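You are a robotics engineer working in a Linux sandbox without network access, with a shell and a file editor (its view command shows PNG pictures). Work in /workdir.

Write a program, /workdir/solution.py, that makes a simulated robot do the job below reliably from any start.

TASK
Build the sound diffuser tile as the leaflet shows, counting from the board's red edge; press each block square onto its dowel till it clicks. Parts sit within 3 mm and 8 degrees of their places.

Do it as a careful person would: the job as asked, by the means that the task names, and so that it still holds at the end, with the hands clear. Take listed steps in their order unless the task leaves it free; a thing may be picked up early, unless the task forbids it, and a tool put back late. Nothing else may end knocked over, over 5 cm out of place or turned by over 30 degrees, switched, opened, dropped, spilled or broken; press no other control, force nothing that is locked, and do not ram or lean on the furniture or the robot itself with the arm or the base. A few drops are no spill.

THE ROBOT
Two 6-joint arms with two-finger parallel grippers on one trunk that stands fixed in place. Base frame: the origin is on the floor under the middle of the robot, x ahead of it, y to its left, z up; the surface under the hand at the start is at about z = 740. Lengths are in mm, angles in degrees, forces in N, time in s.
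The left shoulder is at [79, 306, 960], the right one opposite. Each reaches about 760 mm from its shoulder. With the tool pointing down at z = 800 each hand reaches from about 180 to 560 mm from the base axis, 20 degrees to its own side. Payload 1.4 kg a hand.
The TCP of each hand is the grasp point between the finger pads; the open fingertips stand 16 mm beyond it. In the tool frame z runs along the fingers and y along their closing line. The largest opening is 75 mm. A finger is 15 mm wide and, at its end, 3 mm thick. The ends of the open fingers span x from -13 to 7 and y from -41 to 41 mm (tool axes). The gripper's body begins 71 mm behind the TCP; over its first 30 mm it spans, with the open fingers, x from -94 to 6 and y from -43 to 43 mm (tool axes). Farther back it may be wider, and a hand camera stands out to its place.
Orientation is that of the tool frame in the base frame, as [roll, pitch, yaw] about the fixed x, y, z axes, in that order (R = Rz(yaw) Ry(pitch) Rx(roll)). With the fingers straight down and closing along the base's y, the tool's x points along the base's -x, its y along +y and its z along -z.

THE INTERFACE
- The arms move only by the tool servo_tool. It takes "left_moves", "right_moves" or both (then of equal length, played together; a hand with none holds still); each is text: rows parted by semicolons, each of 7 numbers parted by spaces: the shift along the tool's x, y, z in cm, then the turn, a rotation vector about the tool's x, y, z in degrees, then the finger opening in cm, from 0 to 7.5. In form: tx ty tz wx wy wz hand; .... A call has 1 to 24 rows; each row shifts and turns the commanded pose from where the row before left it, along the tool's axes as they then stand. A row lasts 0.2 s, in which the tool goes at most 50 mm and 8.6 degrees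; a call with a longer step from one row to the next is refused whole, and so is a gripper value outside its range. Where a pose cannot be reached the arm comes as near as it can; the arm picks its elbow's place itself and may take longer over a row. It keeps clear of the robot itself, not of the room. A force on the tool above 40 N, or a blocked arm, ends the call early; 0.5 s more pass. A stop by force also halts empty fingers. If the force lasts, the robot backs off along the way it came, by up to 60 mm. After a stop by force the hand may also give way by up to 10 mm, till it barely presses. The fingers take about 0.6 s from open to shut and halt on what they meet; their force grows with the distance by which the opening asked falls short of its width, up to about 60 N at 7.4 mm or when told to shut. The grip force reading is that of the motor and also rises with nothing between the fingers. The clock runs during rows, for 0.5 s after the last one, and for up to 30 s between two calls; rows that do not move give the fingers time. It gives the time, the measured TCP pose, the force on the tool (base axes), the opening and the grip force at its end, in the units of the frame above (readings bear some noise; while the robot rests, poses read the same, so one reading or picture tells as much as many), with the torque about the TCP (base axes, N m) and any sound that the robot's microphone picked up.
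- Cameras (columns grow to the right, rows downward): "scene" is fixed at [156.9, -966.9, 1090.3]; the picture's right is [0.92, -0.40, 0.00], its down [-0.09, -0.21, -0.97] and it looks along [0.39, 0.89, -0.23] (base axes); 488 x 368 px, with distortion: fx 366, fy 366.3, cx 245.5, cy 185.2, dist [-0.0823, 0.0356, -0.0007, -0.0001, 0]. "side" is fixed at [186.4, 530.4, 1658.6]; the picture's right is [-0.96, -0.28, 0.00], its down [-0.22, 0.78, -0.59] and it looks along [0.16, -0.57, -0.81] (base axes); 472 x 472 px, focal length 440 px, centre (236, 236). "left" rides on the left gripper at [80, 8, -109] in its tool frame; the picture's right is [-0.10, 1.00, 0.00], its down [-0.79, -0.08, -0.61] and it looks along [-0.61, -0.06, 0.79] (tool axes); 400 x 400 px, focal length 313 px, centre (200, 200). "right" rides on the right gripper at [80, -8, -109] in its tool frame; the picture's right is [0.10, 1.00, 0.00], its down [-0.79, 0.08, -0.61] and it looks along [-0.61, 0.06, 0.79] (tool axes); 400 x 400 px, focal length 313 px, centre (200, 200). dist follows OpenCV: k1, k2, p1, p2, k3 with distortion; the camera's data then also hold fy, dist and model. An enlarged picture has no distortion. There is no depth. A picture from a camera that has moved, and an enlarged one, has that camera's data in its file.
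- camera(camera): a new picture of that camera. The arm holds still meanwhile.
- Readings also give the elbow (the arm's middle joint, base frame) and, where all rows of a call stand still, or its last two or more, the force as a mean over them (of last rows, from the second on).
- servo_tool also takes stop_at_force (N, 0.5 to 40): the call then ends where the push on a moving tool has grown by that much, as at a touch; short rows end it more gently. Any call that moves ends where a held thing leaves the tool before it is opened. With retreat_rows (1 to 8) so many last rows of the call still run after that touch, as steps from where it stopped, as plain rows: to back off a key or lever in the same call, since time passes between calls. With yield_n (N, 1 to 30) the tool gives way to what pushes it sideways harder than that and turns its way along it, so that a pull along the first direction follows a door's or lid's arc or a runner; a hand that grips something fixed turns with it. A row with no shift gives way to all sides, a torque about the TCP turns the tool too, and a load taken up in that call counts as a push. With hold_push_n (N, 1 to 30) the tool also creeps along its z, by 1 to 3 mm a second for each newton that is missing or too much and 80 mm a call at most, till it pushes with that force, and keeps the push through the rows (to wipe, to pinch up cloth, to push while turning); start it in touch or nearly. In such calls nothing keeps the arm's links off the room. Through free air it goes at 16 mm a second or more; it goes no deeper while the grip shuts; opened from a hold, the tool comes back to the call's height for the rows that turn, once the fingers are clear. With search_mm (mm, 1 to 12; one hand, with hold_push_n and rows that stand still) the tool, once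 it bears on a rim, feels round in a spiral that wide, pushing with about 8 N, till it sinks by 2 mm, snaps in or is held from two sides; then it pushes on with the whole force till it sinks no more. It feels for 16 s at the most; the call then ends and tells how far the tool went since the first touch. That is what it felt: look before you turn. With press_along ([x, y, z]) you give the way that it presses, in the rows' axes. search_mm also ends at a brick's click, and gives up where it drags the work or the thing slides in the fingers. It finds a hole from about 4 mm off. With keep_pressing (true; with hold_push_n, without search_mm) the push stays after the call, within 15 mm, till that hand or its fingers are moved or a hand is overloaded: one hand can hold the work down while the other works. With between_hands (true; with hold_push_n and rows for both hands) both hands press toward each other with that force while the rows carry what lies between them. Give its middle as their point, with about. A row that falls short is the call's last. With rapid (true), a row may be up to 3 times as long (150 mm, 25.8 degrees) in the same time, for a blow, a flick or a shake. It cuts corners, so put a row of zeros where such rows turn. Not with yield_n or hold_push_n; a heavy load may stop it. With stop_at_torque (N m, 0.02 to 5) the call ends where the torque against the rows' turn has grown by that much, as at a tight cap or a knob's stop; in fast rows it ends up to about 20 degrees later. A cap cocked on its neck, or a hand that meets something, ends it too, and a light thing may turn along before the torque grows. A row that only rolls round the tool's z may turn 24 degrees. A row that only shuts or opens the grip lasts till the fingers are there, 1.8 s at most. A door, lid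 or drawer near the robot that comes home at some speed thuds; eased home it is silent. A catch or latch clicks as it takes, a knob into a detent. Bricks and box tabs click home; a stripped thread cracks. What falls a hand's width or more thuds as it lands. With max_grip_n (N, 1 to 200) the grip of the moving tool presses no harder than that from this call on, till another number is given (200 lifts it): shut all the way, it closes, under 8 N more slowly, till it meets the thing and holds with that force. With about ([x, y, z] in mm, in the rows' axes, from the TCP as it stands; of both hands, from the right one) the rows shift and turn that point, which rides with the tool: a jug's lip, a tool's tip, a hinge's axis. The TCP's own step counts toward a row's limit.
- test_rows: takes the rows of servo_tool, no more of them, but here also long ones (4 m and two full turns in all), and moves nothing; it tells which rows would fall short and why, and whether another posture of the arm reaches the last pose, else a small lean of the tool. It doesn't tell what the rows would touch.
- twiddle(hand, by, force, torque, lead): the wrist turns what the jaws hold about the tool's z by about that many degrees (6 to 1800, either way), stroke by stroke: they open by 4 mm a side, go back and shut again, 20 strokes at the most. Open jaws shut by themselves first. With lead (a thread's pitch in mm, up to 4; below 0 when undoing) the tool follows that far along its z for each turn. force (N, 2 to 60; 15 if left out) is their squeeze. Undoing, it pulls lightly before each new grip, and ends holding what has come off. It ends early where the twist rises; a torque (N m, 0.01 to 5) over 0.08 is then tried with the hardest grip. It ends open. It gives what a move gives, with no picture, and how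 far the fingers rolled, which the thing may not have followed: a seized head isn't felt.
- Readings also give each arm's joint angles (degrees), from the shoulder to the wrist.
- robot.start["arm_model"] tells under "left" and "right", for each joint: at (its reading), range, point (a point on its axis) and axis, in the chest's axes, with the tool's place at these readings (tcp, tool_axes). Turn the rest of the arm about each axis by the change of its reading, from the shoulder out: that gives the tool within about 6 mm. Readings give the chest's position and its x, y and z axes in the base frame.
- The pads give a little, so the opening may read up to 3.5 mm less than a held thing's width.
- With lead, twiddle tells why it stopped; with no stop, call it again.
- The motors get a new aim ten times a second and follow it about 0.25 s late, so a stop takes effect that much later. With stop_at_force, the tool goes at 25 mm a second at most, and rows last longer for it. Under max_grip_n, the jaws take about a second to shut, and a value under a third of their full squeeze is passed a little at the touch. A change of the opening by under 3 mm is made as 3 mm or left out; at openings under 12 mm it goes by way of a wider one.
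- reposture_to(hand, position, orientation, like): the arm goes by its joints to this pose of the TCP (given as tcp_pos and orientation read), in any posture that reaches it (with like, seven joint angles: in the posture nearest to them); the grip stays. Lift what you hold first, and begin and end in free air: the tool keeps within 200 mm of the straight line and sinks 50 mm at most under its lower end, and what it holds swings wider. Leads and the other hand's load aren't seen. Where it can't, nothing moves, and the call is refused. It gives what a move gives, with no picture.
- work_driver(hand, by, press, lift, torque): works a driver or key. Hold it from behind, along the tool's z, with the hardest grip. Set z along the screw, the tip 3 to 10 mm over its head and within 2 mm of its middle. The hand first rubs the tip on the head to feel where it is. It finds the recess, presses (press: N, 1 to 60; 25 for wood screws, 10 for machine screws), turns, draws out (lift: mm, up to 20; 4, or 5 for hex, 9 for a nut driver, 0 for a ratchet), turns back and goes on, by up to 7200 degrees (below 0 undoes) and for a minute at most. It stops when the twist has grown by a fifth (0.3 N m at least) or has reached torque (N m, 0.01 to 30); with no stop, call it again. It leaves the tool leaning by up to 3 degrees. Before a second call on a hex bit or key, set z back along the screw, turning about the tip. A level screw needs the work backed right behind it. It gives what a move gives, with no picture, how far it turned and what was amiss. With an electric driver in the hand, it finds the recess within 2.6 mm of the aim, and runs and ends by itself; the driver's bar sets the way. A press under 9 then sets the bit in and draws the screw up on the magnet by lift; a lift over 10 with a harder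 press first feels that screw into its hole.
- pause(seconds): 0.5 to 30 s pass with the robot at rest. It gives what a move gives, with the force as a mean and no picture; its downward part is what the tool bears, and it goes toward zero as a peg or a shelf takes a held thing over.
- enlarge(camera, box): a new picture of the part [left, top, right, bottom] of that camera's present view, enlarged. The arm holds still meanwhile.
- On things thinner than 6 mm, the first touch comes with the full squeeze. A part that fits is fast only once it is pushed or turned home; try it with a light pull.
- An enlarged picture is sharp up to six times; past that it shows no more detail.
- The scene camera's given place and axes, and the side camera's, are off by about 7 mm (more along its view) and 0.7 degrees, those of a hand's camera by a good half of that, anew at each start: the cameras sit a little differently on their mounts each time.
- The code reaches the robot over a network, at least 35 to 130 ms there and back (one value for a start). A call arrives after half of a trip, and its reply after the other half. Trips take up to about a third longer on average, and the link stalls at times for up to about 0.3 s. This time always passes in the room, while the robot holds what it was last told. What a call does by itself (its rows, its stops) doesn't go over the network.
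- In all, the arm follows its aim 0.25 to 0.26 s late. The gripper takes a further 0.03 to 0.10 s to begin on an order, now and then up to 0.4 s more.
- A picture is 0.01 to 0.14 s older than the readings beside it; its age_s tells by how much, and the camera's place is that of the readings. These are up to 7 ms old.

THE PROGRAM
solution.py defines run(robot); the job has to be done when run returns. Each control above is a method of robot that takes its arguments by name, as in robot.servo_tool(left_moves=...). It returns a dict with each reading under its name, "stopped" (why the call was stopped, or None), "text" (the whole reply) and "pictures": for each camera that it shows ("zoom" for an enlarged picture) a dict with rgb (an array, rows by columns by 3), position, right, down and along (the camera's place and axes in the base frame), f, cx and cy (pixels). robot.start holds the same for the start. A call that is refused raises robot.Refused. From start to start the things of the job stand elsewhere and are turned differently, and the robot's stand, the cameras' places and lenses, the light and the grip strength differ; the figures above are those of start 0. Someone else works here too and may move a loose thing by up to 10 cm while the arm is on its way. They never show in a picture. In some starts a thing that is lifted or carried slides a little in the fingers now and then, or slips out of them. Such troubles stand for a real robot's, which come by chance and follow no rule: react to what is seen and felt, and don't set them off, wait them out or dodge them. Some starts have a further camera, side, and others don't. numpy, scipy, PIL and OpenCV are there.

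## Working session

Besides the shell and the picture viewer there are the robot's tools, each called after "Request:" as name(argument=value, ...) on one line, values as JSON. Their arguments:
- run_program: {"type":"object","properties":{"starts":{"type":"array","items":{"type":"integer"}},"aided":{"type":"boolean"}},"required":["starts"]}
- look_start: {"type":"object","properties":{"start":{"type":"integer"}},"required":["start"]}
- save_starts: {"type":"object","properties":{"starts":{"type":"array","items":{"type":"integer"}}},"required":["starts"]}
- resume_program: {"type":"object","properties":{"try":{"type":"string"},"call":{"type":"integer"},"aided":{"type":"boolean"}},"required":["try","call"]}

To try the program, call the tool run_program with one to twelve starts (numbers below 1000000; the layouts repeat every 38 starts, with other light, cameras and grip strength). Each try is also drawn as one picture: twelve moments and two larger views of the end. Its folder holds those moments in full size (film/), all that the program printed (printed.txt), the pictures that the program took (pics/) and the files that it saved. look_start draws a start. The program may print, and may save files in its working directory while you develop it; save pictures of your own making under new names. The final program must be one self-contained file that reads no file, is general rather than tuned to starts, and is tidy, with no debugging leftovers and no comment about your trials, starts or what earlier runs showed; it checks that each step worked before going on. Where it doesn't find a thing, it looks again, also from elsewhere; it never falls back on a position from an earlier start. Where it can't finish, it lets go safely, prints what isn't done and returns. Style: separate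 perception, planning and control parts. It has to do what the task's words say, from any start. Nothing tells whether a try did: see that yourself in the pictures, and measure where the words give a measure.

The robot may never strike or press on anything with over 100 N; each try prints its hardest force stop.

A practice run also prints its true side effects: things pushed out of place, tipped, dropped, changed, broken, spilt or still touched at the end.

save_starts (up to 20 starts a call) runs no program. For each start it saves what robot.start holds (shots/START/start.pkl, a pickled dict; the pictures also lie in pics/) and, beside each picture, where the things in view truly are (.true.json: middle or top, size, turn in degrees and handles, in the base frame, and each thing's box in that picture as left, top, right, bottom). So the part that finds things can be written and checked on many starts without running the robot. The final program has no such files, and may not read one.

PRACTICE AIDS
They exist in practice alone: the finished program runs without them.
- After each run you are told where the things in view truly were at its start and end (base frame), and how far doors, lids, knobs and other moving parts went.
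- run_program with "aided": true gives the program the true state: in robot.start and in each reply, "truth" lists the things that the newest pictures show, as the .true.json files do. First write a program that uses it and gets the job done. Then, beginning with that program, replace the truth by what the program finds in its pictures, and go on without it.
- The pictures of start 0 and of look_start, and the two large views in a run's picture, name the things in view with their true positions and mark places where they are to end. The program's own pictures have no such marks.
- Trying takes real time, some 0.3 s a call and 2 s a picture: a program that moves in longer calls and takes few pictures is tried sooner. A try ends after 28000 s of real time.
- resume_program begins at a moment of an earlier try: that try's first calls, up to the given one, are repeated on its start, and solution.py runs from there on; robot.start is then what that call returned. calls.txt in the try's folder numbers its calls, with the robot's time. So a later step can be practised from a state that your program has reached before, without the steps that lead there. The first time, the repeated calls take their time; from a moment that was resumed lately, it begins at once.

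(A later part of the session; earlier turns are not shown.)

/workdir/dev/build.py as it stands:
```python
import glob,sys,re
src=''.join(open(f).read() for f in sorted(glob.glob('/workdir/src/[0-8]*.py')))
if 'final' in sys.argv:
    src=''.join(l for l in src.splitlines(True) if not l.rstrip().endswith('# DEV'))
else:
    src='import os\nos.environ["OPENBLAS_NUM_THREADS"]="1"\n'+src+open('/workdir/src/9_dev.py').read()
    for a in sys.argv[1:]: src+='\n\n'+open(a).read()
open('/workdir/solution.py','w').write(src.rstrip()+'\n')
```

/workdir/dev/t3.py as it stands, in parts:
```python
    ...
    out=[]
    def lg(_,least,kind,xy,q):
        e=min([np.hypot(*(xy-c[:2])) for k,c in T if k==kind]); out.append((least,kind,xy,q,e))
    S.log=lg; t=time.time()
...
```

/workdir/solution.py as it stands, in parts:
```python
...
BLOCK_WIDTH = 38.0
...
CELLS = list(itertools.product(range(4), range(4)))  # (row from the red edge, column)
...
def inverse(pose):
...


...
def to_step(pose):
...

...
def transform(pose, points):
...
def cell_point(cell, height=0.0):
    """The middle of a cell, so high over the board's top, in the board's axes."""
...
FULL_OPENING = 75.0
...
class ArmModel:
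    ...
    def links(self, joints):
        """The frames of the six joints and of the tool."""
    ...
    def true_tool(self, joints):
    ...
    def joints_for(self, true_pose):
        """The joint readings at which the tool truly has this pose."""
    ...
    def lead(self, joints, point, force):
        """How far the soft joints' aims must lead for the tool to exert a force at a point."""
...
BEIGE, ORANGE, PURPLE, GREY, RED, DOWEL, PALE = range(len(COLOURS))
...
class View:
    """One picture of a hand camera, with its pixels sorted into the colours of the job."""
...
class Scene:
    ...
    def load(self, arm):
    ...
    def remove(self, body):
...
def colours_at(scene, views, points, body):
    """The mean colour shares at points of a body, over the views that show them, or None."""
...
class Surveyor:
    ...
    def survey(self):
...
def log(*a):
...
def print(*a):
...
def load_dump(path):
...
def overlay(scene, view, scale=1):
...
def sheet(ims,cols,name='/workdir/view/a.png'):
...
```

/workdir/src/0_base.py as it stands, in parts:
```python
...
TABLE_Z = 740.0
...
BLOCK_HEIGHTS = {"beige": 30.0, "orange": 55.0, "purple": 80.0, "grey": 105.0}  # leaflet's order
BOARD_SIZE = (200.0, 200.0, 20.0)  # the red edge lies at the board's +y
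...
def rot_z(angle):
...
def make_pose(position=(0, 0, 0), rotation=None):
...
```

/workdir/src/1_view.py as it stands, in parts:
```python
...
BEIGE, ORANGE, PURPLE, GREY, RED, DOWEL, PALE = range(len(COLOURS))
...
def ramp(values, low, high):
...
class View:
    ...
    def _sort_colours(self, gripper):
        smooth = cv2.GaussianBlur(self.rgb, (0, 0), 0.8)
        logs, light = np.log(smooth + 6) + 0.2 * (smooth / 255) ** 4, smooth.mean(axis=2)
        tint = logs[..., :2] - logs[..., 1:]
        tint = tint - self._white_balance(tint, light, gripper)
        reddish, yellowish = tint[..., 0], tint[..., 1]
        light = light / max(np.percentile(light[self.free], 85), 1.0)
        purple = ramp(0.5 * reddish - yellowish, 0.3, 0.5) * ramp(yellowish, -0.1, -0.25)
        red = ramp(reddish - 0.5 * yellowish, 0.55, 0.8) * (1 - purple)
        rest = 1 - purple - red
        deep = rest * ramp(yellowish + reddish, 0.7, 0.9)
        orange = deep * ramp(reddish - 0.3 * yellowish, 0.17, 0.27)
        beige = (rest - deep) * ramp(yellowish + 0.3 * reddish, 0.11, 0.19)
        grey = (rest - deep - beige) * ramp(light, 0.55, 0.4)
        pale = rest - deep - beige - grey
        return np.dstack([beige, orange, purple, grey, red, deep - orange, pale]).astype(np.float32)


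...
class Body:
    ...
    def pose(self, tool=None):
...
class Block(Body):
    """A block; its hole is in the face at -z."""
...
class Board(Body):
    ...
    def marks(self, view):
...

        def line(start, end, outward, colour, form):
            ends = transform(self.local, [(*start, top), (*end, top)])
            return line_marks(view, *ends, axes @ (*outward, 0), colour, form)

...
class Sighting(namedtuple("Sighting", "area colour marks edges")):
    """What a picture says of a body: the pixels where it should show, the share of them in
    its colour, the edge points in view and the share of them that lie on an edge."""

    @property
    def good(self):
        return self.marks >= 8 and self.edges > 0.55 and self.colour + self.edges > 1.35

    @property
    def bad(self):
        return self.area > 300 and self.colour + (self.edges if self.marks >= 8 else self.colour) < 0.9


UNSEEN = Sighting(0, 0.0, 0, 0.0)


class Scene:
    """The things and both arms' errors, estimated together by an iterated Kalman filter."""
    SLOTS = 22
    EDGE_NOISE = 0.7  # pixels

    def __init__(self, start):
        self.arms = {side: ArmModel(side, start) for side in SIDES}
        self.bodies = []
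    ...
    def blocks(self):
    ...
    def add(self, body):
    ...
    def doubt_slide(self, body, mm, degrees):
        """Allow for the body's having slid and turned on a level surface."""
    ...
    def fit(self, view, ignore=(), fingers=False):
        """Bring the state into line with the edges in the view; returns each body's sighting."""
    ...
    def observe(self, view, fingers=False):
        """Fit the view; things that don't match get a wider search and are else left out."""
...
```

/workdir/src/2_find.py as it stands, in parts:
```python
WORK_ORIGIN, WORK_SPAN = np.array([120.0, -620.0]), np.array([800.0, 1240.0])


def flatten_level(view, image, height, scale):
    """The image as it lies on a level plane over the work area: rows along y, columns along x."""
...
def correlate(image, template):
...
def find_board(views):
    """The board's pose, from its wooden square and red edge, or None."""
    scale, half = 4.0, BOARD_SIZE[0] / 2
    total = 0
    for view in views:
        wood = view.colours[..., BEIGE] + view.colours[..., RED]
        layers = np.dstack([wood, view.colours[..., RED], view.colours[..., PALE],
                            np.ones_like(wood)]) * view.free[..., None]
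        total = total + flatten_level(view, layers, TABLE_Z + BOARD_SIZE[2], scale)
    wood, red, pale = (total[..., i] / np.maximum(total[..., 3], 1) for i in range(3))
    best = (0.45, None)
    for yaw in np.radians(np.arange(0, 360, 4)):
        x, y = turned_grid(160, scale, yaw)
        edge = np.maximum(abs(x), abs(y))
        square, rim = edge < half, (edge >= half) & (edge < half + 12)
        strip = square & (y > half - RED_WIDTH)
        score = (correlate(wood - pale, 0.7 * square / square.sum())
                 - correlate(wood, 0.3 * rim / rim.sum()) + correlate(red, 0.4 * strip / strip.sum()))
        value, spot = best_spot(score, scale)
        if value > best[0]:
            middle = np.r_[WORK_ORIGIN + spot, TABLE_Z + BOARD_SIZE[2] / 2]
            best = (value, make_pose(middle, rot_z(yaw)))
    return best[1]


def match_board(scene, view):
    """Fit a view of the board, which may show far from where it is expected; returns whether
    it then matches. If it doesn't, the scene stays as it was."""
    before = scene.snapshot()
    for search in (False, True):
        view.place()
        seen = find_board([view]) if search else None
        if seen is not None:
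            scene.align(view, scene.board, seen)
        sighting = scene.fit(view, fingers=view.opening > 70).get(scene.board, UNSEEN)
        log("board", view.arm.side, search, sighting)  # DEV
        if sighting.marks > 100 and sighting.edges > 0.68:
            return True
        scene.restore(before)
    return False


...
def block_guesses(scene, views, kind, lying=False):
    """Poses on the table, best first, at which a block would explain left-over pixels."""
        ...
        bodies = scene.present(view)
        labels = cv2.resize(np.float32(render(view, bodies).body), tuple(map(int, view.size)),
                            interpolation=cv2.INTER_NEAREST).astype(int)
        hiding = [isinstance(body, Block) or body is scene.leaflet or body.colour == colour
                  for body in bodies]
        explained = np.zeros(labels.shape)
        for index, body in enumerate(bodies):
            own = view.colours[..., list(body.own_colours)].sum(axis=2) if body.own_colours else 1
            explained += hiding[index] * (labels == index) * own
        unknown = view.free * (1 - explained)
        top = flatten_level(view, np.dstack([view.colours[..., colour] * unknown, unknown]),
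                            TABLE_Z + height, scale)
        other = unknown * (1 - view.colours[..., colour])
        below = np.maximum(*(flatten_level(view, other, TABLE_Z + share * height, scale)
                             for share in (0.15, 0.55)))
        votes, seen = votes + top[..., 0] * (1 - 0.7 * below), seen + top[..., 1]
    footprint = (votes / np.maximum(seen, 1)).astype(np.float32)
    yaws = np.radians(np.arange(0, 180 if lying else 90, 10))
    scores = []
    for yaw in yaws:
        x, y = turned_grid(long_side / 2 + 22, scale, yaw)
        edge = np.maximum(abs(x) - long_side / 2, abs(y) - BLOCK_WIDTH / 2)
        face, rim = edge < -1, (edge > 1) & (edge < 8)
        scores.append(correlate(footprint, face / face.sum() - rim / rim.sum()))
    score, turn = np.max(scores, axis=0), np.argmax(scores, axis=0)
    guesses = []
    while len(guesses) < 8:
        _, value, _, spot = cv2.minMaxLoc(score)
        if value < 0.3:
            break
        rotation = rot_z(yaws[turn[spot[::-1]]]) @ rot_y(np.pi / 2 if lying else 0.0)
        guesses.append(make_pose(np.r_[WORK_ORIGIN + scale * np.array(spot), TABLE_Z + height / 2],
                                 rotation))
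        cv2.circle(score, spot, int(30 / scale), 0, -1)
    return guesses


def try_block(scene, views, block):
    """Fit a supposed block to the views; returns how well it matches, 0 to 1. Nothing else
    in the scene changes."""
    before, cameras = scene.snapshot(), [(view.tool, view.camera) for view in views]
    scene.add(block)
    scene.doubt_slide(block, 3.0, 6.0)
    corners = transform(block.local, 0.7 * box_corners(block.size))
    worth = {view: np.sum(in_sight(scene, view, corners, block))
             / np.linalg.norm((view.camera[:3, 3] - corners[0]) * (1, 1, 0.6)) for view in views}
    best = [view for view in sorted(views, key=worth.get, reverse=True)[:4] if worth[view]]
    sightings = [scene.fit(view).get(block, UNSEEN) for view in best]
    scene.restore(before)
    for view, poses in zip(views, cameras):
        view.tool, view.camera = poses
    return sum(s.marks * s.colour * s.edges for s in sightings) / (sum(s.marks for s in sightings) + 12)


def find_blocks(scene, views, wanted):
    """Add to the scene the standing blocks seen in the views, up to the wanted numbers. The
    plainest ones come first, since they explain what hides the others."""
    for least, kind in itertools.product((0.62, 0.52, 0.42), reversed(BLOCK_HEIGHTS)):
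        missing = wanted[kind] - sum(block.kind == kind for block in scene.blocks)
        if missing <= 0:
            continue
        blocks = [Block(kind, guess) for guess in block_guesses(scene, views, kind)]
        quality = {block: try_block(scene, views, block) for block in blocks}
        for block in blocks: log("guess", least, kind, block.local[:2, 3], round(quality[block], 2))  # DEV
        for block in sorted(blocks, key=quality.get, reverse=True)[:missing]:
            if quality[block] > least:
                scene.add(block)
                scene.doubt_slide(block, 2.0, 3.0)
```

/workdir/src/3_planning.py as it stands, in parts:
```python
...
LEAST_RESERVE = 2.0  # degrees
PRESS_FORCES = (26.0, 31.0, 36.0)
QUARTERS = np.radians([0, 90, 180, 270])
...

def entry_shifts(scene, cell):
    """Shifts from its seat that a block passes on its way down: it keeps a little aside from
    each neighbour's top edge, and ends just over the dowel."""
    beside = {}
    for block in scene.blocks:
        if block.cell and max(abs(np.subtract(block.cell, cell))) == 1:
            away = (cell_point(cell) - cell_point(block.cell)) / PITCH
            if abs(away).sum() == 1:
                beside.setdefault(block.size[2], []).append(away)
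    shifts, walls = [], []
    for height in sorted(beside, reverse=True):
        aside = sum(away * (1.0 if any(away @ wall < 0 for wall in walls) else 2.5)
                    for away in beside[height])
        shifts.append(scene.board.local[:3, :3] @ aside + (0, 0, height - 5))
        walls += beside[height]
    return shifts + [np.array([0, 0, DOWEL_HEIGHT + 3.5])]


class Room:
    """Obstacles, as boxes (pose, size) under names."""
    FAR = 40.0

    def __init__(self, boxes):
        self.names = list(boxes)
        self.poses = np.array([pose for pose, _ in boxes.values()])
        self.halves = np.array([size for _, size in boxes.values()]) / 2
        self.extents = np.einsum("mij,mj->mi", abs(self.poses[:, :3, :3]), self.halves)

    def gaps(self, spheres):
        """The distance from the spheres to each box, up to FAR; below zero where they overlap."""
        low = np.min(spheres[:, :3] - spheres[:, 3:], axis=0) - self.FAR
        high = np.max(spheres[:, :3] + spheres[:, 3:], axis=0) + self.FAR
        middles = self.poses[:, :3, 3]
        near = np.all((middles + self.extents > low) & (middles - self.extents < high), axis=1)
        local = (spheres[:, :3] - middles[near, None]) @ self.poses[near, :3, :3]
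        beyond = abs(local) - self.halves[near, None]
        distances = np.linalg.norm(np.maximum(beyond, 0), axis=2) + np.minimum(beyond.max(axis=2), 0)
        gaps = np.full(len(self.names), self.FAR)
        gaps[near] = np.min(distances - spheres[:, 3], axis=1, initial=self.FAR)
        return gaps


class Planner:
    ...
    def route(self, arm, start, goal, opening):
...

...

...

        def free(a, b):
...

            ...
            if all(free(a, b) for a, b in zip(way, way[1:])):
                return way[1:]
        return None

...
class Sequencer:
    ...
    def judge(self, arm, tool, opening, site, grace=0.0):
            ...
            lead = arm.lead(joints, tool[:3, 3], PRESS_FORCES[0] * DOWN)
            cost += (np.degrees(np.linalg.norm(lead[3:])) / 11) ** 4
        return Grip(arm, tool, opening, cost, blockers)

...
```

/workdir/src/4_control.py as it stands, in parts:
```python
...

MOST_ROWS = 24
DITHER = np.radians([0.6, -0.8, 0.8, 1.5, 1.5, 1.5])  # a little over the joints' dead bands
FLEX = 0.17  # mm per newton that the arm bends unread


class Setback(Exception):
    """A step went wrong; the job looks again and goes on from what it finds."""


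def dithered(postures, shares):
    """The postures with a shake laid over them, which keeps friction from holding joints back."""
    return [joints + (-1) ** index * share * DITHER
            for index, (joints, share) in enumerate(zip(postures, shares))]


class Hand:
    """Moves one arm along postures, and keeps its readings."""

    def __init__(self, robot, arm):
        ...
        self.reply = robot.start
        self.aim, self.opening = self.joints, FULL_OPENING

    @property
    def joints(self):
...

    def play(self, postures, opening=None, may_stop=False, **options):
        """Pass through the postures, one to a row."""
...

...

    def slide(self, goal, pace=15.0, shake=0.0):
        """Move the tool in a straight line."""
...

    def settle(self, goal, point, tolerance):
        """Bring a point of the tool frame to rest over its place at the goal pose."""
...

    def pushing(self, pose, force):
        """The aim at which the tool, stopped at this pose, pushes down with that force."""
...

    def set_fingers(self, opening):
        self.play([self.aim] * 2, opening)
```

```bash
cd /workdir && python3 dev/build.py && cat > /tmp/a.py <<'EOF'
import sys,glob; sys.path.insert(0,'/workdir')
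from solution import *
for run in ('014_start0','011_start2','011_start23','011_start25','011_start4'):
    fs=sorted(glob.glob('/workdir/runs/%s/dump/*survey.pkl'%run))[:11]
    sc,_=load_dump(fs[-1]); views=[load_dump(f)[1] for f in fs]
    for b in sc.blocks: sc.remove(b)
    r=[];r2=[]
    for cell in CELLS:
        points = transform(sc.board.local, [cell_point(cell, z) for z in (4, 6, 8)])
        s=colours_at(sc,views,points,sc.board); r.append(s[DOWEL]+s[ORANGE])
    print(run,' '.join('%.2f'%x for x in r))
EOF
python3 /tmp/a.py; grep -c . runs/014_start0/log.txt; grep "^board" runs/014_start0/log.txt | cut -c1-130; grep -B3 "isn't seen" runs/011_start23/log.txt | head -12 | cut -c1-150
```

```text
014_start0 0.93 0.83 0.95 0.94 0.94 0.92 0.93 0.97 0.94 0.00 0.94 0.94 0.92 0.87 0.94 0.99
011_start2 0.91 0.87 0.93 0.90 0.91 0.90 0.90 0.94 0.97 0.00 0.96 0.96 0.97 0.94 0.97 0.96
011_start23 0.89 0.84 0.89 0.83 0.88 0.86 0.88 0.92 0.83 0.00 0.92 0.93 0.87 0.95 0.96 0.96
011_start25 0.90 0.94 0.96 0.89 0.88 0.96 0.93 0.96 0.89 0.00 0.92 0.93 0.88 0.89 0.93 0.97
011_start4 0.86 0.92 0.89 0.91 0.87 0.88 0.90 0.96 0.93 0.00 0.95 0.97 0.96 0.91 0.99 0.96
103
board left False Sighting(area=11475, colour=0.9739640951156616, marks=326, edges=0.9233128834355828)
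board left False Sighting(area=30762, colour=0.9652647972106934, marks=452, edges=0.8053097345132744)
board left False Sighting(area=38754, colour=0.9913161396980286, marks=486, edges=0.8539094650205762)
board left False Sighting(area=42039, colour=0.991763710975647, marks=490, edges=0.8653061224489796)
board left False Sighting(area=40851, colour=0.9908199906349182, marks=486, edges=0.8662551440329218)
board right False Sighting(area=22869, colour=0.9915862083435059, marks=420, edges=0.9238095238095239)
board right False Sighting(area=35019, colour=0.9926785230636597, marks=467, edges=0.961456102783726)
board right False Sighting(area=51480, colour=0.9935787320137024, marks=495, edges=0.9373737373737374)
board right False Sighting(area=46872, colour=0.9906215667724609, marks=476, edges=0.9642857142857143)
board right False Sighting(area=45243, colour=0.9934538006782532, marks=456, edges=0.8859649122807017)
TRANSFER 2155.5 1243 beige block [420.4 210.8] left [ 3.1 15. ] (1, 0) [ 3.5 15. ]
!! 1244 2159.3 None ['stops so far: 5, the hardest at 40 N']
!! 1246 2160.6 None ['stops so far: 5, the hardest at 40 N']
SETBACK 2160.6 1247 the beige block isn't seen clearly
--
TRANSFER 2164.8 1251 beige block [421.  210.6] left [-86.3  15. ] (1, 0) [ 3.5 15. ]
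!! 1252 2169.5 None ['stops so far: 5, the hardest at 40 N']
!! 1254 2170.8 None ['stops so far: 5, the hardest at 40 N']
SETBACK 2170.8 1255 the beige block isn't seen clearly
--
TRANSFER 2176.3 1259 beige block [421.  210.5] left [-86.1  15. ] (1, 0) [ 3.5 15. ]
!! 1260 2181.1 None ['stops so far: 5, the hardest at 40 N']
```

```bash
cd /workdir && grep "TRANSFER\|SETBACK\|thud\|stopped" runs/011_start23/log.txt | head -14 | cut -c1-150; grep "see.*beige None" runs/011_start23/log.txt | tail -3 | cut -c1-200; grep "see.*beige None" runs/011_start23/log.txt | head -5 | cut -c1-200
```

```text
TRANSFER 65.0 45 beige block [552.4 176.5] left [37.5 28. ] (0, 1) [ 4.3 28. ]
!! 61 101.2 stopped in row 15 (left hand): the arm was blocked; the commanded pose is now the measured one ['stops so far: 1', 'stopped in row 15 (lef
TRANSFER 104.4 64 beige block [424.1 229.1] left [-7.5 22. ] (1, 0) [-85.7  22. ]
SETBACK 123.8 75 a orange block isn't where it was
!! 77 128.3 None ['heard: thud', 'stops so far: 1']
SETBACK 207.6 120 a orange block isn't where it was
TRANSFER 275.3 159 beige block [ 446.1 -200.2] right [51.3  8. ] (2, 3) [94.3  8. ]
TRANSFER 319.3 181 beige block [298.4 215. ] right [89.1 28. ] (3, 2) [94.3 28. ]
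SETBACK 323.3 183 a beige block isn't where it was
TRANSFER 383.6 218 beige block [448.2 144.8] left [-1.6 15. ] (3, 2) [-85.7  15. ]
TRANSFER 430.5 243 beige block [298.4 220.4] right [90. 34.] (1, 0) [ 4.3 34. ]
SETBACK 444.4 248 a beige block isn't where it was
TRANSFER 504.7 283 beige block [298.5 221.2] right [89. 34.] (1, 0) [ 4.3 34. ]
SETBACK 517.5 287 a beige block isn't where it was
   see 157 call 1122 BAD beige None [508.9 238.3 755. ] 3159 0.26 35 0.06 ([527.0, 200.0, 755.0], 0)
   see 164 call 1149 BAD beige None [527.2 200.8 755. ] 4284 0.46 49 0.06 ([506.0, 192.0, 755.0], 0)
   see 168 call 1169 BAD beige None [505.7 193.3 755. ] 4167 0.15 49 0.02 ([483.0, 157.0, 755.0], 0)
   see 37 call 183 BAD beige None [298.4 215.  755. ] 3645 0.02 38 0.11 ([449.0, 145.0, 755.0], 0)
   see 44 call 248 BAD beige None [298.4 220.4 755. ] 3627 0.05 40 0.12 ([526.0, 119.0, 759.0], 90)
   see 48 call 287 BAD beige None [298.5 221.2 755. ] 3627 0.09 40 0.05 ([526.0, 119.0, 759.0], 90)
   see 52 call 326 BAD beige None [299.3 218.2 755. ] 4977 0.05 54 0.04 ([526.0, 119.0, 759.0], 90)
   see 56 call 365 BAD beige None [299.2 214.5 755. ] 4977 0.05 54 0.00 ([526.0, 119.0, 759.0], 90)
```

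```bash
cd /workdir && python3 - <<'EOF'
p='/workdir/src/4_control.py'; s=open(p).read()
a=s.index("MOST_ROWS = 24"); b=s.index("class Hand")
s=s[:a]+'''MOST_ROWS = 24
DITHER = np.radians([0.6, -0.8, 0.8, 1.5, 1.5, 1.5])  # a little over the joints' dead bands
TREMBLE = DITHER * [[1], [-1]]
JIGGLE = np.r_[TREMBLE, TREMBLE * (-1, 1, 1, 1, -1, -1)]
FLEX = 0.17  # mm per newton that the arm bends unread


class Setback(Exception):
    """A step went wrong; the job looks again and goes on from what it finds."""


def dithered(postures, shares, pattern=TREMBLE):
    """The postures with a shake laid over them, which keeps friction from holding joints back."""
    return [joints + share * shake
            for joints, share, shake in zip(postures, shares, itertools.cycle(pattern))]


'''+s[b:]
a=s.index("    def play("); b=s.index("    def line(")
s=s[:a]+'''    def play(self, way, opening=None, pace=45.0, may_stop=False):
        """Pass through the postures, one to a row unless that would be more than pace mm."""
        self.opening = self.opening if opening is None else opening
        postures = self.paced(way, pace)
        for first in range(0, len(postures), MOST_ROWS):
            part = [self.aim, *postures[first:first + MOST_ROWS]]
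            poses = [self.arm.links(joints)[-1] for joints in part]
            steps = [to_step(inverse(a) @ b) for a, b in zip(poses, poses[1:])]
            rows = [(*step[:3] / 10, *np.degrees(step[3:]), self.opening / 10) for step in steps]
            text = ";".join(" ".join(f"{value:.5f}" for value in row) for row in rows)
            self.reply = self.robot.servo_tool(**{self.side + "_moves": text})
            self.aim = self.joints if "now the measured" in self.reply["text"] else part[-1]
            self.clicks += sum(line.startswith("heard") and ("snap" in line or "click" in line)
                               for line in self.reply["text"].splitlines())
            if self.reply["stopped"] and may_stop:
                return
            if self.reply["stopped"]:
                raise Setback(f"the {self.side} arm was {self.reply['stopped']}")

    def paced(self, way, pace):
        """The way from the present aim, cut into rows of at most pace mm."""
        postures, last = [], self.aim
        for goal in way:
            poses = [self.arm.links(joints)[-1] for joints in np.linspace(last, goal, 7)]
            steps = np.array([to_step(inverse(a) @ b) for a, b in zip(poses, poses[1:])])
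            count = 6 * max(np.linalg.norm(steps[:, :3], axis=1).max() / pace,
                            np.linalg.norm(steps[:, 3:], axis=1).max() / np.radians(7.5))
            postures += list(np.linspace(last, goal, int(count) + 2)[1:])
            last = goal
        return postures

    def travel(self, way, opening=None):
        """Follow a way of postures and come to rest at its end."""
        postures = [self.aim] + self.paced(way, 38.0)
        easing = [0.3 * postures[-2] + 0.7 * postures[-1]]
        self.play(postures[1:-1] + easing + [way[-1]] * 2, opening)

'''+s[b:]
a=s.index("    def slide("); b=s.index("    def settle(")
s=s[:a]+'''    def slide(self, goal, pace=15.0, shake=0.0, opening=None):
        """Move the tool in a straight line."""
        postures = self.paced(self.line(self.arm.true_tool(self.aim), goal, pace), 2 * pace)
        if shake:
            shares = [shake] * len(postures) + [0.6 * shake, 0.3 * shake, 0.0]
            postures = dithered(postures + [self.arm.joints_for(goal)] * 3, shares)
        self.play(postures, opening)

'''+s[b:]
a=s.index("    def set_fingers(")
s=s[:a]+'''    def push(self, pose, forces, shake):
        """Bear down on what stops the tool at this pose, with one force to a row, jiggling."""
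        shares = [shake] * (len(forces) - 1) + [0.0]
        self.play(dithered([self.pushing(pose, force) for force in forces], shares, JIGGLE),
                  may_stop=True)

'''+s[a:]
s=s.replace('''    @property
    def clicked(self):
        heard = [line for line in self.reply["text"].splitlines() if line.startswith("heard")]
        return any("snap" in line or "click" in line for line in heard)

''','')
s=s.replace("        self.aim, self.opening = self.joints, FULL_OPENING\n","        self.aim, self.opening = self.joints, FULL_OPENING\n        self.clicks = 0  # heard so far while this hand moved\n")
open(p,'w').write(s)

p='/workdir/src/3_planning.py'; s=open(p).read()
a=s.index("def entry_shifts"); b=s.index("class Room")
s=s[:a]+'''def entry_gates(scene, cell):
    """Where a block on its way down to the cell passes its neighbours' top edges, as shifts from
    its seat in the board's axes. It keeps as far from each edge as taller neighbours let it."""
    beside = [(cell_point(block.cell)[:2] - cell_point(cell)[:2], block.size[2])
              for block in scene.blocks if block.cell and max(abs(np.subtract(block.cell, cell))) == 1]
    shifts = np.array(list(itertools.product(np.arange(-2.5, 2.6, 0.25), repeat=2)))
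    gates = []
    for level in sorted({height for _, height in beside}, reverse=True):
        risk = 0.01 * np.sum(shifts ** 2, axis=1)
        for place, height in beside:
            gap = np.max(abs(shifts - place), axis=1) - BLOCK_WIDTH
            risk += np.exp(-gap / 1.5) if height == level else (height > level) * (gap < 0.7)
        gates.append(np.r_[shifts[np.argmin(risk)], level])
    return gates


'''+s[b:]
s=s.replace("PRESS_FORCES = (26.0, 31.0, 36.0)","PRESS_FORCES = (21.0, 24.0, 27.0, 30.0)")
s=s.replace("cost += (np.degrees(np.linalg.norm(lead[3:])) / 11) ** 4","cost += (np.degrees(np.linalg.norm(lead[3:])) / 9) ** 4")
s=s.replace("                return way[1:]\n","                return [b for a, b in zip(way, way[1:]) if b is not a]\n")
open(p,'w').write(s)

p='/workdir/src/1_view.py'; s=open(p).read()
s=s.replace('''UNSEEN = Sighting(0, 0.0, 0, 0.0)
''','''UNSEEN = Sighting(0, 0.0, 0, 0.0)


def tile_sighting(board, sightings):
    """The sighting of the board and the blocks on it, taken as one."""
    area, colour, marks, edges = np.array([UNSEEN] + [
        sighting for body, sighting in sightings.items() if board in (body, body.carrier)]).T
    return Sighting(area.sum(), area @ colour / max(area.sum(), 1),
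                    marks.sum(), marks @ edges / max(marks.sum(), 1))
''')
open(p,'w').write(s)
EOF
cat > /tmp/a.py <<'EOF'
import sys,glob; sys.path.insert(0,'/workdir')
from solution import *
ims=[]
for run,k in (('012_start9',60),('012_start4',68),('012_start4',64),('011_start23',None)):
    if k is None:
        k=[int(l.split()[1]) for l in open('runs/%s/log.txt'%run) if 'BAD orange' in l][0]
    sc,v=load_dump(glob.glob('runs/%s/dump/%03d*'%(run,k))[0]); s=sc.observe(v)
    print([(b,np.round(x,2)) for b,x in s.items() if x.bad])
    ims+=[overlay(sc,v)]
sheet(ims,2)
EOF
python3 dev/build.py; python3 /tmp/a.py
```

```text
[(<solution.Board object at 0x7f232fd74590>, array([1107. ,    0.7,   42. ,    0.2]))]
[]
[(grey block, array([333.,   0.,   5.,   0.])), (orange block, array([342. ,   0.2,   5. ,   0.2]))]
[(orange block, array([567. ,   0.1,   7. ,   0.1]))]
```

View /workdir/view/a.png

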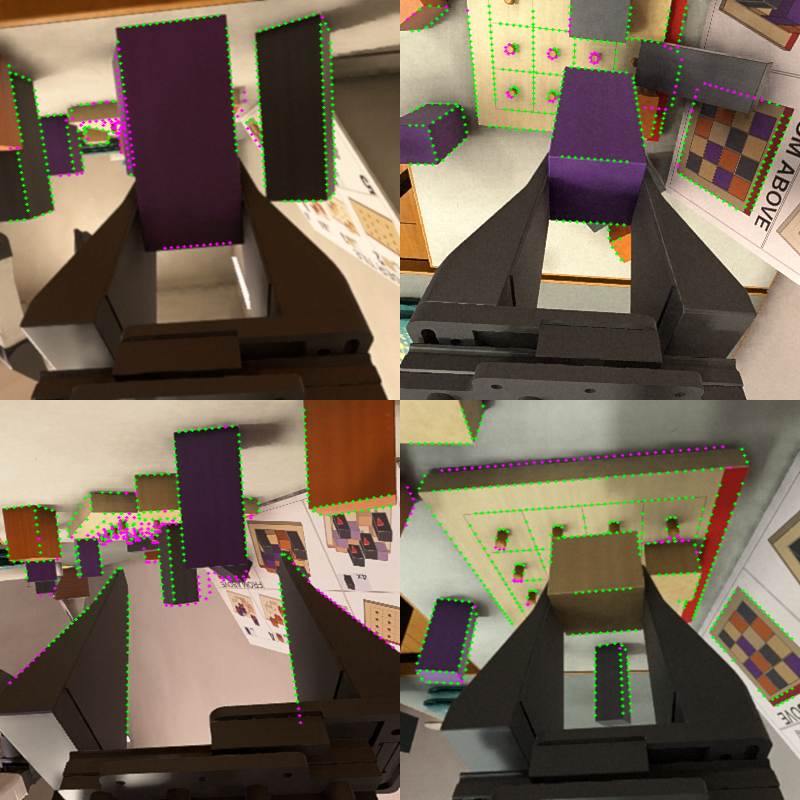

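```bash
cd /workdir && python3 - <<'EOF'
p='/workdir/src/1_view.py'; s=open(p).read()
s=s.replace("return self.area > 300 and self.colour","return self.area > 900 and self.colour")
open(p,'w').write(s)

p='/workdir/src/2_find.py'; s=open(p).read()
s=s.replace('''    score, turn = np.max(scores, axis=0), np.argmax(scores, axis=0)
''','''    rows, columns = scale * np.indices(footprint.shape)
    distance = np.min([np.hypot(columns + x, rows + y) for x, y in
                       (WORK_ORIGIN - arm.foot[:2, 3] for arm in scene.arms.values())], axis=0)
    score, turn = np.max(scores, axis=0) * (distance < FARTHEST), np.argmax(scores, axis=0)
''')
s=s.replace('''np.array([800.0, 1240.0])
''','''np.array([800.0, 1240.0])
FARTHEST = 745.0  # from an arm's foot, of a block that it might reach
''')
s=s.replace("        if value < 0.3:\n","        if value < 0.2:\n")
a=s.index("def find_blocks")
s=s[:a]+'''def best_block(scene, views, kind, guess):
    """The block that matches the views best near a guessed pose, and how well it does."""
    best = (0.0, None)
    for turn in np.radians([0, 0, 30, -30]):
        block = Block(kind, make_pose(guess[:3, 3], rot_z(turn) @ guess[:3, :3]))
        quality = try_block(scene, views, block)
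        if quality > best[0]:
            best, guess = (quality, block), block.local
        if not 0.15 < best[0] < 0.7:
            break
    log("guess", kind, guess[:2, 3], round(best[0], 2))  # DEV
    return best


def find_blocks(scene, views, wanted):
    """Add to the scene the standing blocks seen in the views, up to the wanted numbers. The
    plainest ones come first, since they explain what hides the others."""
    for least, kind in itertools.product((0.62, 0.55, 0.47), reversed(BLOCK_HEIGHTS)):
        missing = wanted[kind] - sum(block.kind == kind for block in scene.blocks)
        guesses = block_guesses(scene, views, kind) if missing > 0 else ()
        found = [best_block(scene, views, kind, guess) for guess in guesses]
        for quality, block in sorted(found, key=lambda entry: -entry[0]):
            if quality > least and missing and all(
                    np.linalg.norm((other.pose() - block.local)[:3, 3]) > 28 for other in scene.resting):
                scene.add(block)
                scene.doubt_slide(block, 2.0, 3.0)
                missing -= 1


'''
s=s.replace("    scene.doubt_slide(block, 3.0, 6.0)\n","    scene.doubt_slide(block, 5.0, 8.0)\n")
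s=s.replace('''        wood = view.colours[..., BEIGE] + view.colours[..., RED]
        layers = np.dstack([wood, view.colours[..., RED], view.colours[..., PALE],
                            np.ones_like(wood)]) * view.free[..., None]
        total = total + flatten_level(view, layers, TABLE_Z + BOARD_SIZE[2], scale)
    wood, red, pale = (total[..., i] / np.maximum(total[..., 3], 1) for i in range(3))
''','''        total = total + np.array([flatten_level(view, layer * view.free, TABLE_Z + BOARD_SIZE[2], scale)
                                  for layer in np.moveaxis(view.colours, 2, 0)])
    shares = total / np.maximum(total.sum(axis=0), 1)
    wood, red = shares[BEIGE] + shares[RED], shares[RED]
    tile = wood + 0.7 * shares[[ORANGE, PURPLE]].sum(axis=0) + 0.3 * shares[GREY] - shares[PALE]
''').replace("correlate(wood - pale, 0.7","correlate(tile, 0.7")
s=s.replace('''        sighting = scene.fit(view, fingers=view.opening > 70).get(scene.board, UNSEEN)
''','''        sighting = tile_sighting(scene.board, scene.fit(view, fingers=view.opening > 70))
''')
open(p,'w').write(s)

s=open('/workdir/dev/t3.py').read()
s=s.replace("def lg(_,least,kind,xy,q):\n        e=min([np.hypot(*(xy-c[:2])) for k,c in T if k==kind]); out.append((least,kind,xy,q,e))","off=[np.array(c[:2]) for k,c in T if k=='dowel'][0]-sc.board.local[:2,3]\n    def lg(_,kind,xy,q):\n        e=min([np.hypot(*(xy+off-c[:2])) for k,c in T if k==kind]); out.append((1-(len(sc.blocks)>0 and sc.blocks[-1].kind=='beige' or bool(out) and out[-1][0]==0),kind,xy,q,e))")
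open('/workdir/dev/t3.py','w').write(s)
EOF
python3 dev/build.py; (python3 dev/t3.py 011_start0 011_start1 011_start2 011_start4 012_start4 > /tmp/o1 2>&1 &  python3 dev/t3.py 011_start9 011_start11 011_start23 011_start25 012_start9 > /tmp/o2 2>&1; wait; cat /tmp/o1 /tmp/o2)
```

```text
011_start0 15 10s true: g0.81 g0.77 g0.86 g0.86 p0.84 p0.83 p0.73 o0.73 o0.72 o0.84 o0.66 b0.83 b0.88 b0.89 b0.78 | false: 
011_start1 15 17s true: g0.59 g0.61 g0.78 g0.79 p0.80 p0.80 p0.80 o0.83 o0.63 o0.78 o0.77 b0.83 b0.85 b0.87 b0.85 g0.59* g0.71* g0.00* | false: g0.27(148,188) g0.34(150,187)
011_start2 15 18s true: g0.73 g0.86 g0.77 p0.79 p0.68 p0.66 o0.71 o0.70 o0.77 o0.73 b0.72 b0.86 b0.83 b0.79 g0.64* | false: g0.40(651,144) g0.37(650,148) g0.27(137,-282) g0.38(135,116)
011_start4 13 28s true: g0.74 g0.85 g0.74 p0.82 p0.86 p0.81 o0.69 o0.69 o0.79 o0.44 b0.86 b0.75 b0.74 b0.84 g0.00* o0.44* g0.00* o0.44* | false: g0.27(462,-325) o0.31(236,-440) g0.29(459,-322) o0.26(236,-441) g0.29(459,-322) o0.26(236,-441)
012_start4 13 28s true: g0.76 g0.82 g0.74 p0.80 p0.87 p0.81 o0.69 o0.70 o0.79 o0.43 b0.86 b0.74 b0.75 b0.85 g0.00* o0.43* g0.00* o0.43* | false: g0.33(462,-324) b0.27(250,139) g0.29(460,-320) o0.31(237,-440) g0.29(460,-320) o0.31(237,-440)
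011_start9 15 14s true: g0.76 g0.69 g0.70 g0.64 p0.81 p0.71 p0.76 o0.78 o0.71 o0.77 o0.64 b0.86 b0.85 b0.81 b0.84 | false: g0.32(543,-406)
011_start11 14 16s true: g0.82 g0.77 g0.84 g0.61 p0.81 p0.86 p0.83 o0.78 o0.82 o0.64 o0.76 b0.80 b0.83 b0.79 b0.76 g0.82* | false: b0.33(152,19) g0.29(406,75)
011_start23 15 12s true: g0.86 g0.89 g0.81 g0.81 p0.72 p0.83 p0.73 o0.78 o0.62 o0.77 o0.80 b0.85 b0.85 b0.85 b0.81 | false: g0.47(775,264) g0.46(745,257)
011_start25 14 17s true: g0.76 g0.85 g0.82 p0.87 p0.73 p0.72 o0.63 o0.72 o0.75 o0.79 b0.84 b0.86 b0.87 b0.87 g0.00* g0.00* | false: 
012_start9 15 13s true: g0.76 g0.67 g0.68 g0.68 p0.85 p0.77 p0.73 o0.77 o0.70 o0.79 o0.67 b0.85 b0.85 b0.81 b0.82 | false: g0.32(540,-406)
```

```bash
cd /workdir && cat > /tmp/a.py <<'EOF'
import sys,glob; sys.path.insert(0,'/workdir')
import solution as S
from solution import *
ims=[]
oc=S.correlate
def cc(im,t): S.FP=im; return oc(im,t)
S.correlate=cc
for run in ('011_start4','011_start25','011_start11'):
    fs=sorted(glob.glob('/workdir/runs/%s/dump/*survey.pkl'%run))
    sc,_=load_dump(fs[-1]); views=[]; T={}
    for f in fs:
        d=pickle.load(open(f,'rb')); v=View(sc.arms[d['side']],d['picture'],d['opening']); v.tool,v.camera=d['poses']; views.append(v)
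        for t in d['truth']: T[t['name'].split()[0],tuple(t['centre'])]=1
    for b in sc.blocks: sc.remove(b)
    G=block_guesses(sc,views,'grey')
    im=cv2.cvtColor((S.FP*255).clip(0,255).astype(np.uint8),cv2.COLOR_GRAY2BGR)
    for k,c in T:
        if k=='grey': cv2.circle(im,tuple(((c[:2]-WORK_ORIGIN)/2).astype(int).tolist()),18,(0,255,0))
    for g in G: cv2.circle(im,tuple(((g[:2,3]-WORK_ORIGIN)/2).astype(int).tolist()),2,(0,0,255),-1)
    ims.append(im)
sheet(ims,3)
EOF
python3 /tmp/a.py
```

```text
(no output)
```

View /workdir/view/a.png

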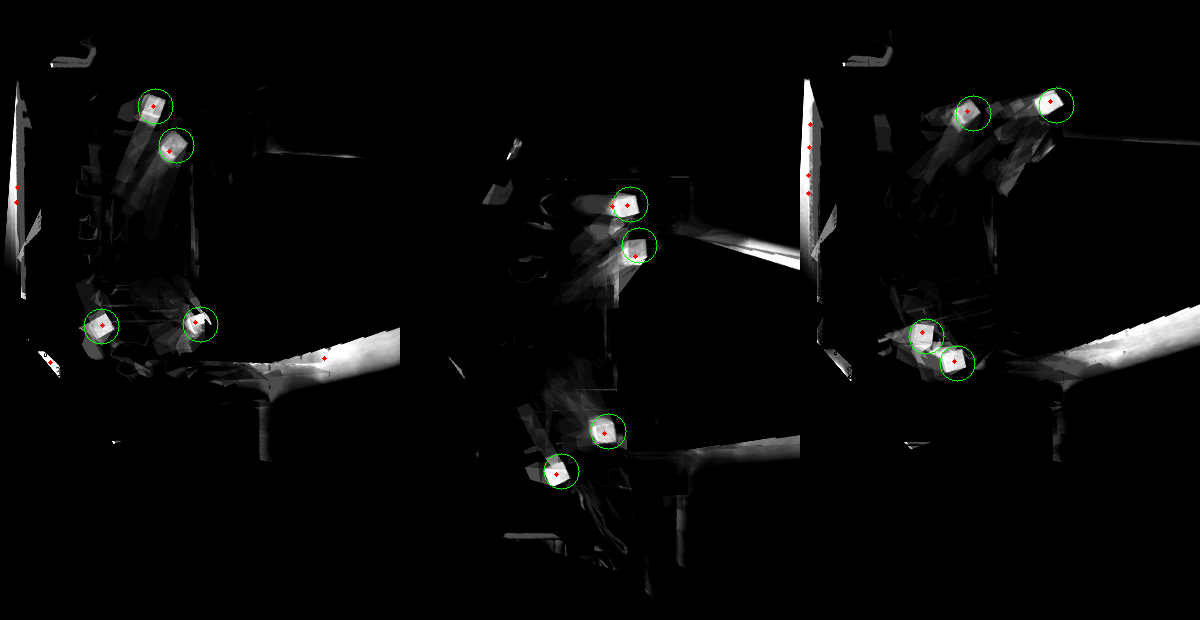

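```bash
cd /workdir && python3 - <<'EOF'
p='/workdir/src/1_view.py'; s=open(p).read()
s=s.replace("ramp(light, 0.55, 0.4)","ramp(light, 0.62, 0.42)")
open(p,'w').write(s)
p='/workdir/src/2_find.py'; s=open(p).read()
s=s.replace('''            explained += hiding[index] * (labels == index) * own
        unknown = view.free * (1 - explained)
        top = flatten_level(view, np.dstack([view.colours[..., colour] * unknown, unknown]),
                            TABLE_Z + height, scale)
        other = unknown * (1 - view.colours[..., colour])
        below = np.maximum(*(flatten_level(view, other, TABLE_Z + share * height, scale)
                             for share in (0.15, 0.55)))
        votes, seen = votes + top[..., 0] * (1 - 0.7 * below), seen + top[..., 1]
    footprint = (votes / np.maximum(seen, 1)).astype(np.float32)
''','''            explained += hiding[index] * (labels == index) * ramp(own, 0.1, 0.5)
        unknown, tinted = view.free * (1 - explained), ramp(view.colours[..., colour], 0.1, 0.5)
        top = flatten_level(view, np.dstack([tinted * unknown, unknown]), TABLE_Z + height, scale)
        below = np.maximum(*(flatten_level(view, unknown * (1 - tinted), TABLE_Z + share * height, scale)
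                             for share in (0.15, 0.55)))
        votes, seen = votes + top[..., 0] * (1 - 0.6 * below), seen + top[..., 1]
    footprint = np.float32(votes / np.maximum(seen, 1)) ** 2
''')
open(p,'w').write(s)
EOF
python3 dev/build.py; (python3 dev/t3.py 011_start0 011_start1 011_start2 011_start4 012_start4 > /tmp/o1 2>&1 &  python3 dev/t3.py 011_start9 011_start11 011_start23 011_start25 012_start9 > /tmp/o2 2>&1; wait; cat /tmp/o1 /tmp/o2)
```

```text
011_start0 15 10s true: g0.82 g0.86 g0.88 g0.87 p0.83 p0.84 p0.73 o0.84 o0.72 o0.73 o0.66 b0.83 b0.88 b0.89 b0.78 | false: 
011_start1 15 12s true: g0.82 g0.67 g0.84 g0.66 p0.80 p0.82 p0.81 o0.83 o0.78 o0.67 o0.77 b0.85 b0.83 b0.87 b0.86 | false: b0.39(300,62)
011_start2 15 11s true: g0.74 g0.74 g0.79 g0.87 p0.68 p0.79 p0.66 o0.69 o0.70 o0.77 o0.73 b0.72 b0.86 b0.84 b0.79 | false: 
011_start4 15 13s true: g0.78 g0.84 g0.80 g0.86 p0.82 p0.86 p0.81 o0.69 o0.69 o0.78 o0.74 b0.86 b0.85 b0.75 b0.74 | false: g0.28(692,104) o0.29(236,-440) b0.26(250,117)
012_start4 15 13s true: g0.78 g0.83 g0.80 g0.83 p0.80 p0.86 p0.81 o0.69 o0.70 o0.79 o0.73 b0.86 b0.86 b0.74 b0.75 | false: g0.28(690,104)
011_start9 15 19s true: g0.81 g0.72 g0.74 g0.61 p0.70 p0.80 p0.76 o0.64 o0.78 o0.71 o0.77 b0.86 b0.81 b0.86 b0.84 g0.83* | false: b0.28(255,58) g0.26(721,84) g0.26(544,-400)
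011_start11 14 12s true: g0.80 g0.88 g0.80 g0.63 p0.81 p0.86 p0.83 o0.82 o0.78 o0.64 o0.76 b0.80 b0.83 b0.79 b0.76 | false: b0.31(242,119) b0.33(152,19)
011_start23 15 11s true: g0.83 g0.87 g0.87 g0.83 p0.72 p0.83 p0.74 o0.78 o0.64 o0.77 o0.80 b0.86 b0.85 b0.85 b0.82 | false: g0.45(775,264) g0.48(741,261)
011_start25 15 15s true: g0.77 g0.84 g0.87 p0.87 p0.72 p0.73 o0.73 o0.63 o0.76 o0.79 b0.84 b0.86 b0.87 b0.87 g0.87* | false: g0.28(595,-110) b0.42(168,20)
012_start9 15 12s true: g0.80 g0.69 g0.74 g0.70 p0.85 p0.76 p0.74 o0.65 o0.71 o0.79 o0.77 b0.85 b0.85 b0.81 b0.82 | false: 
```

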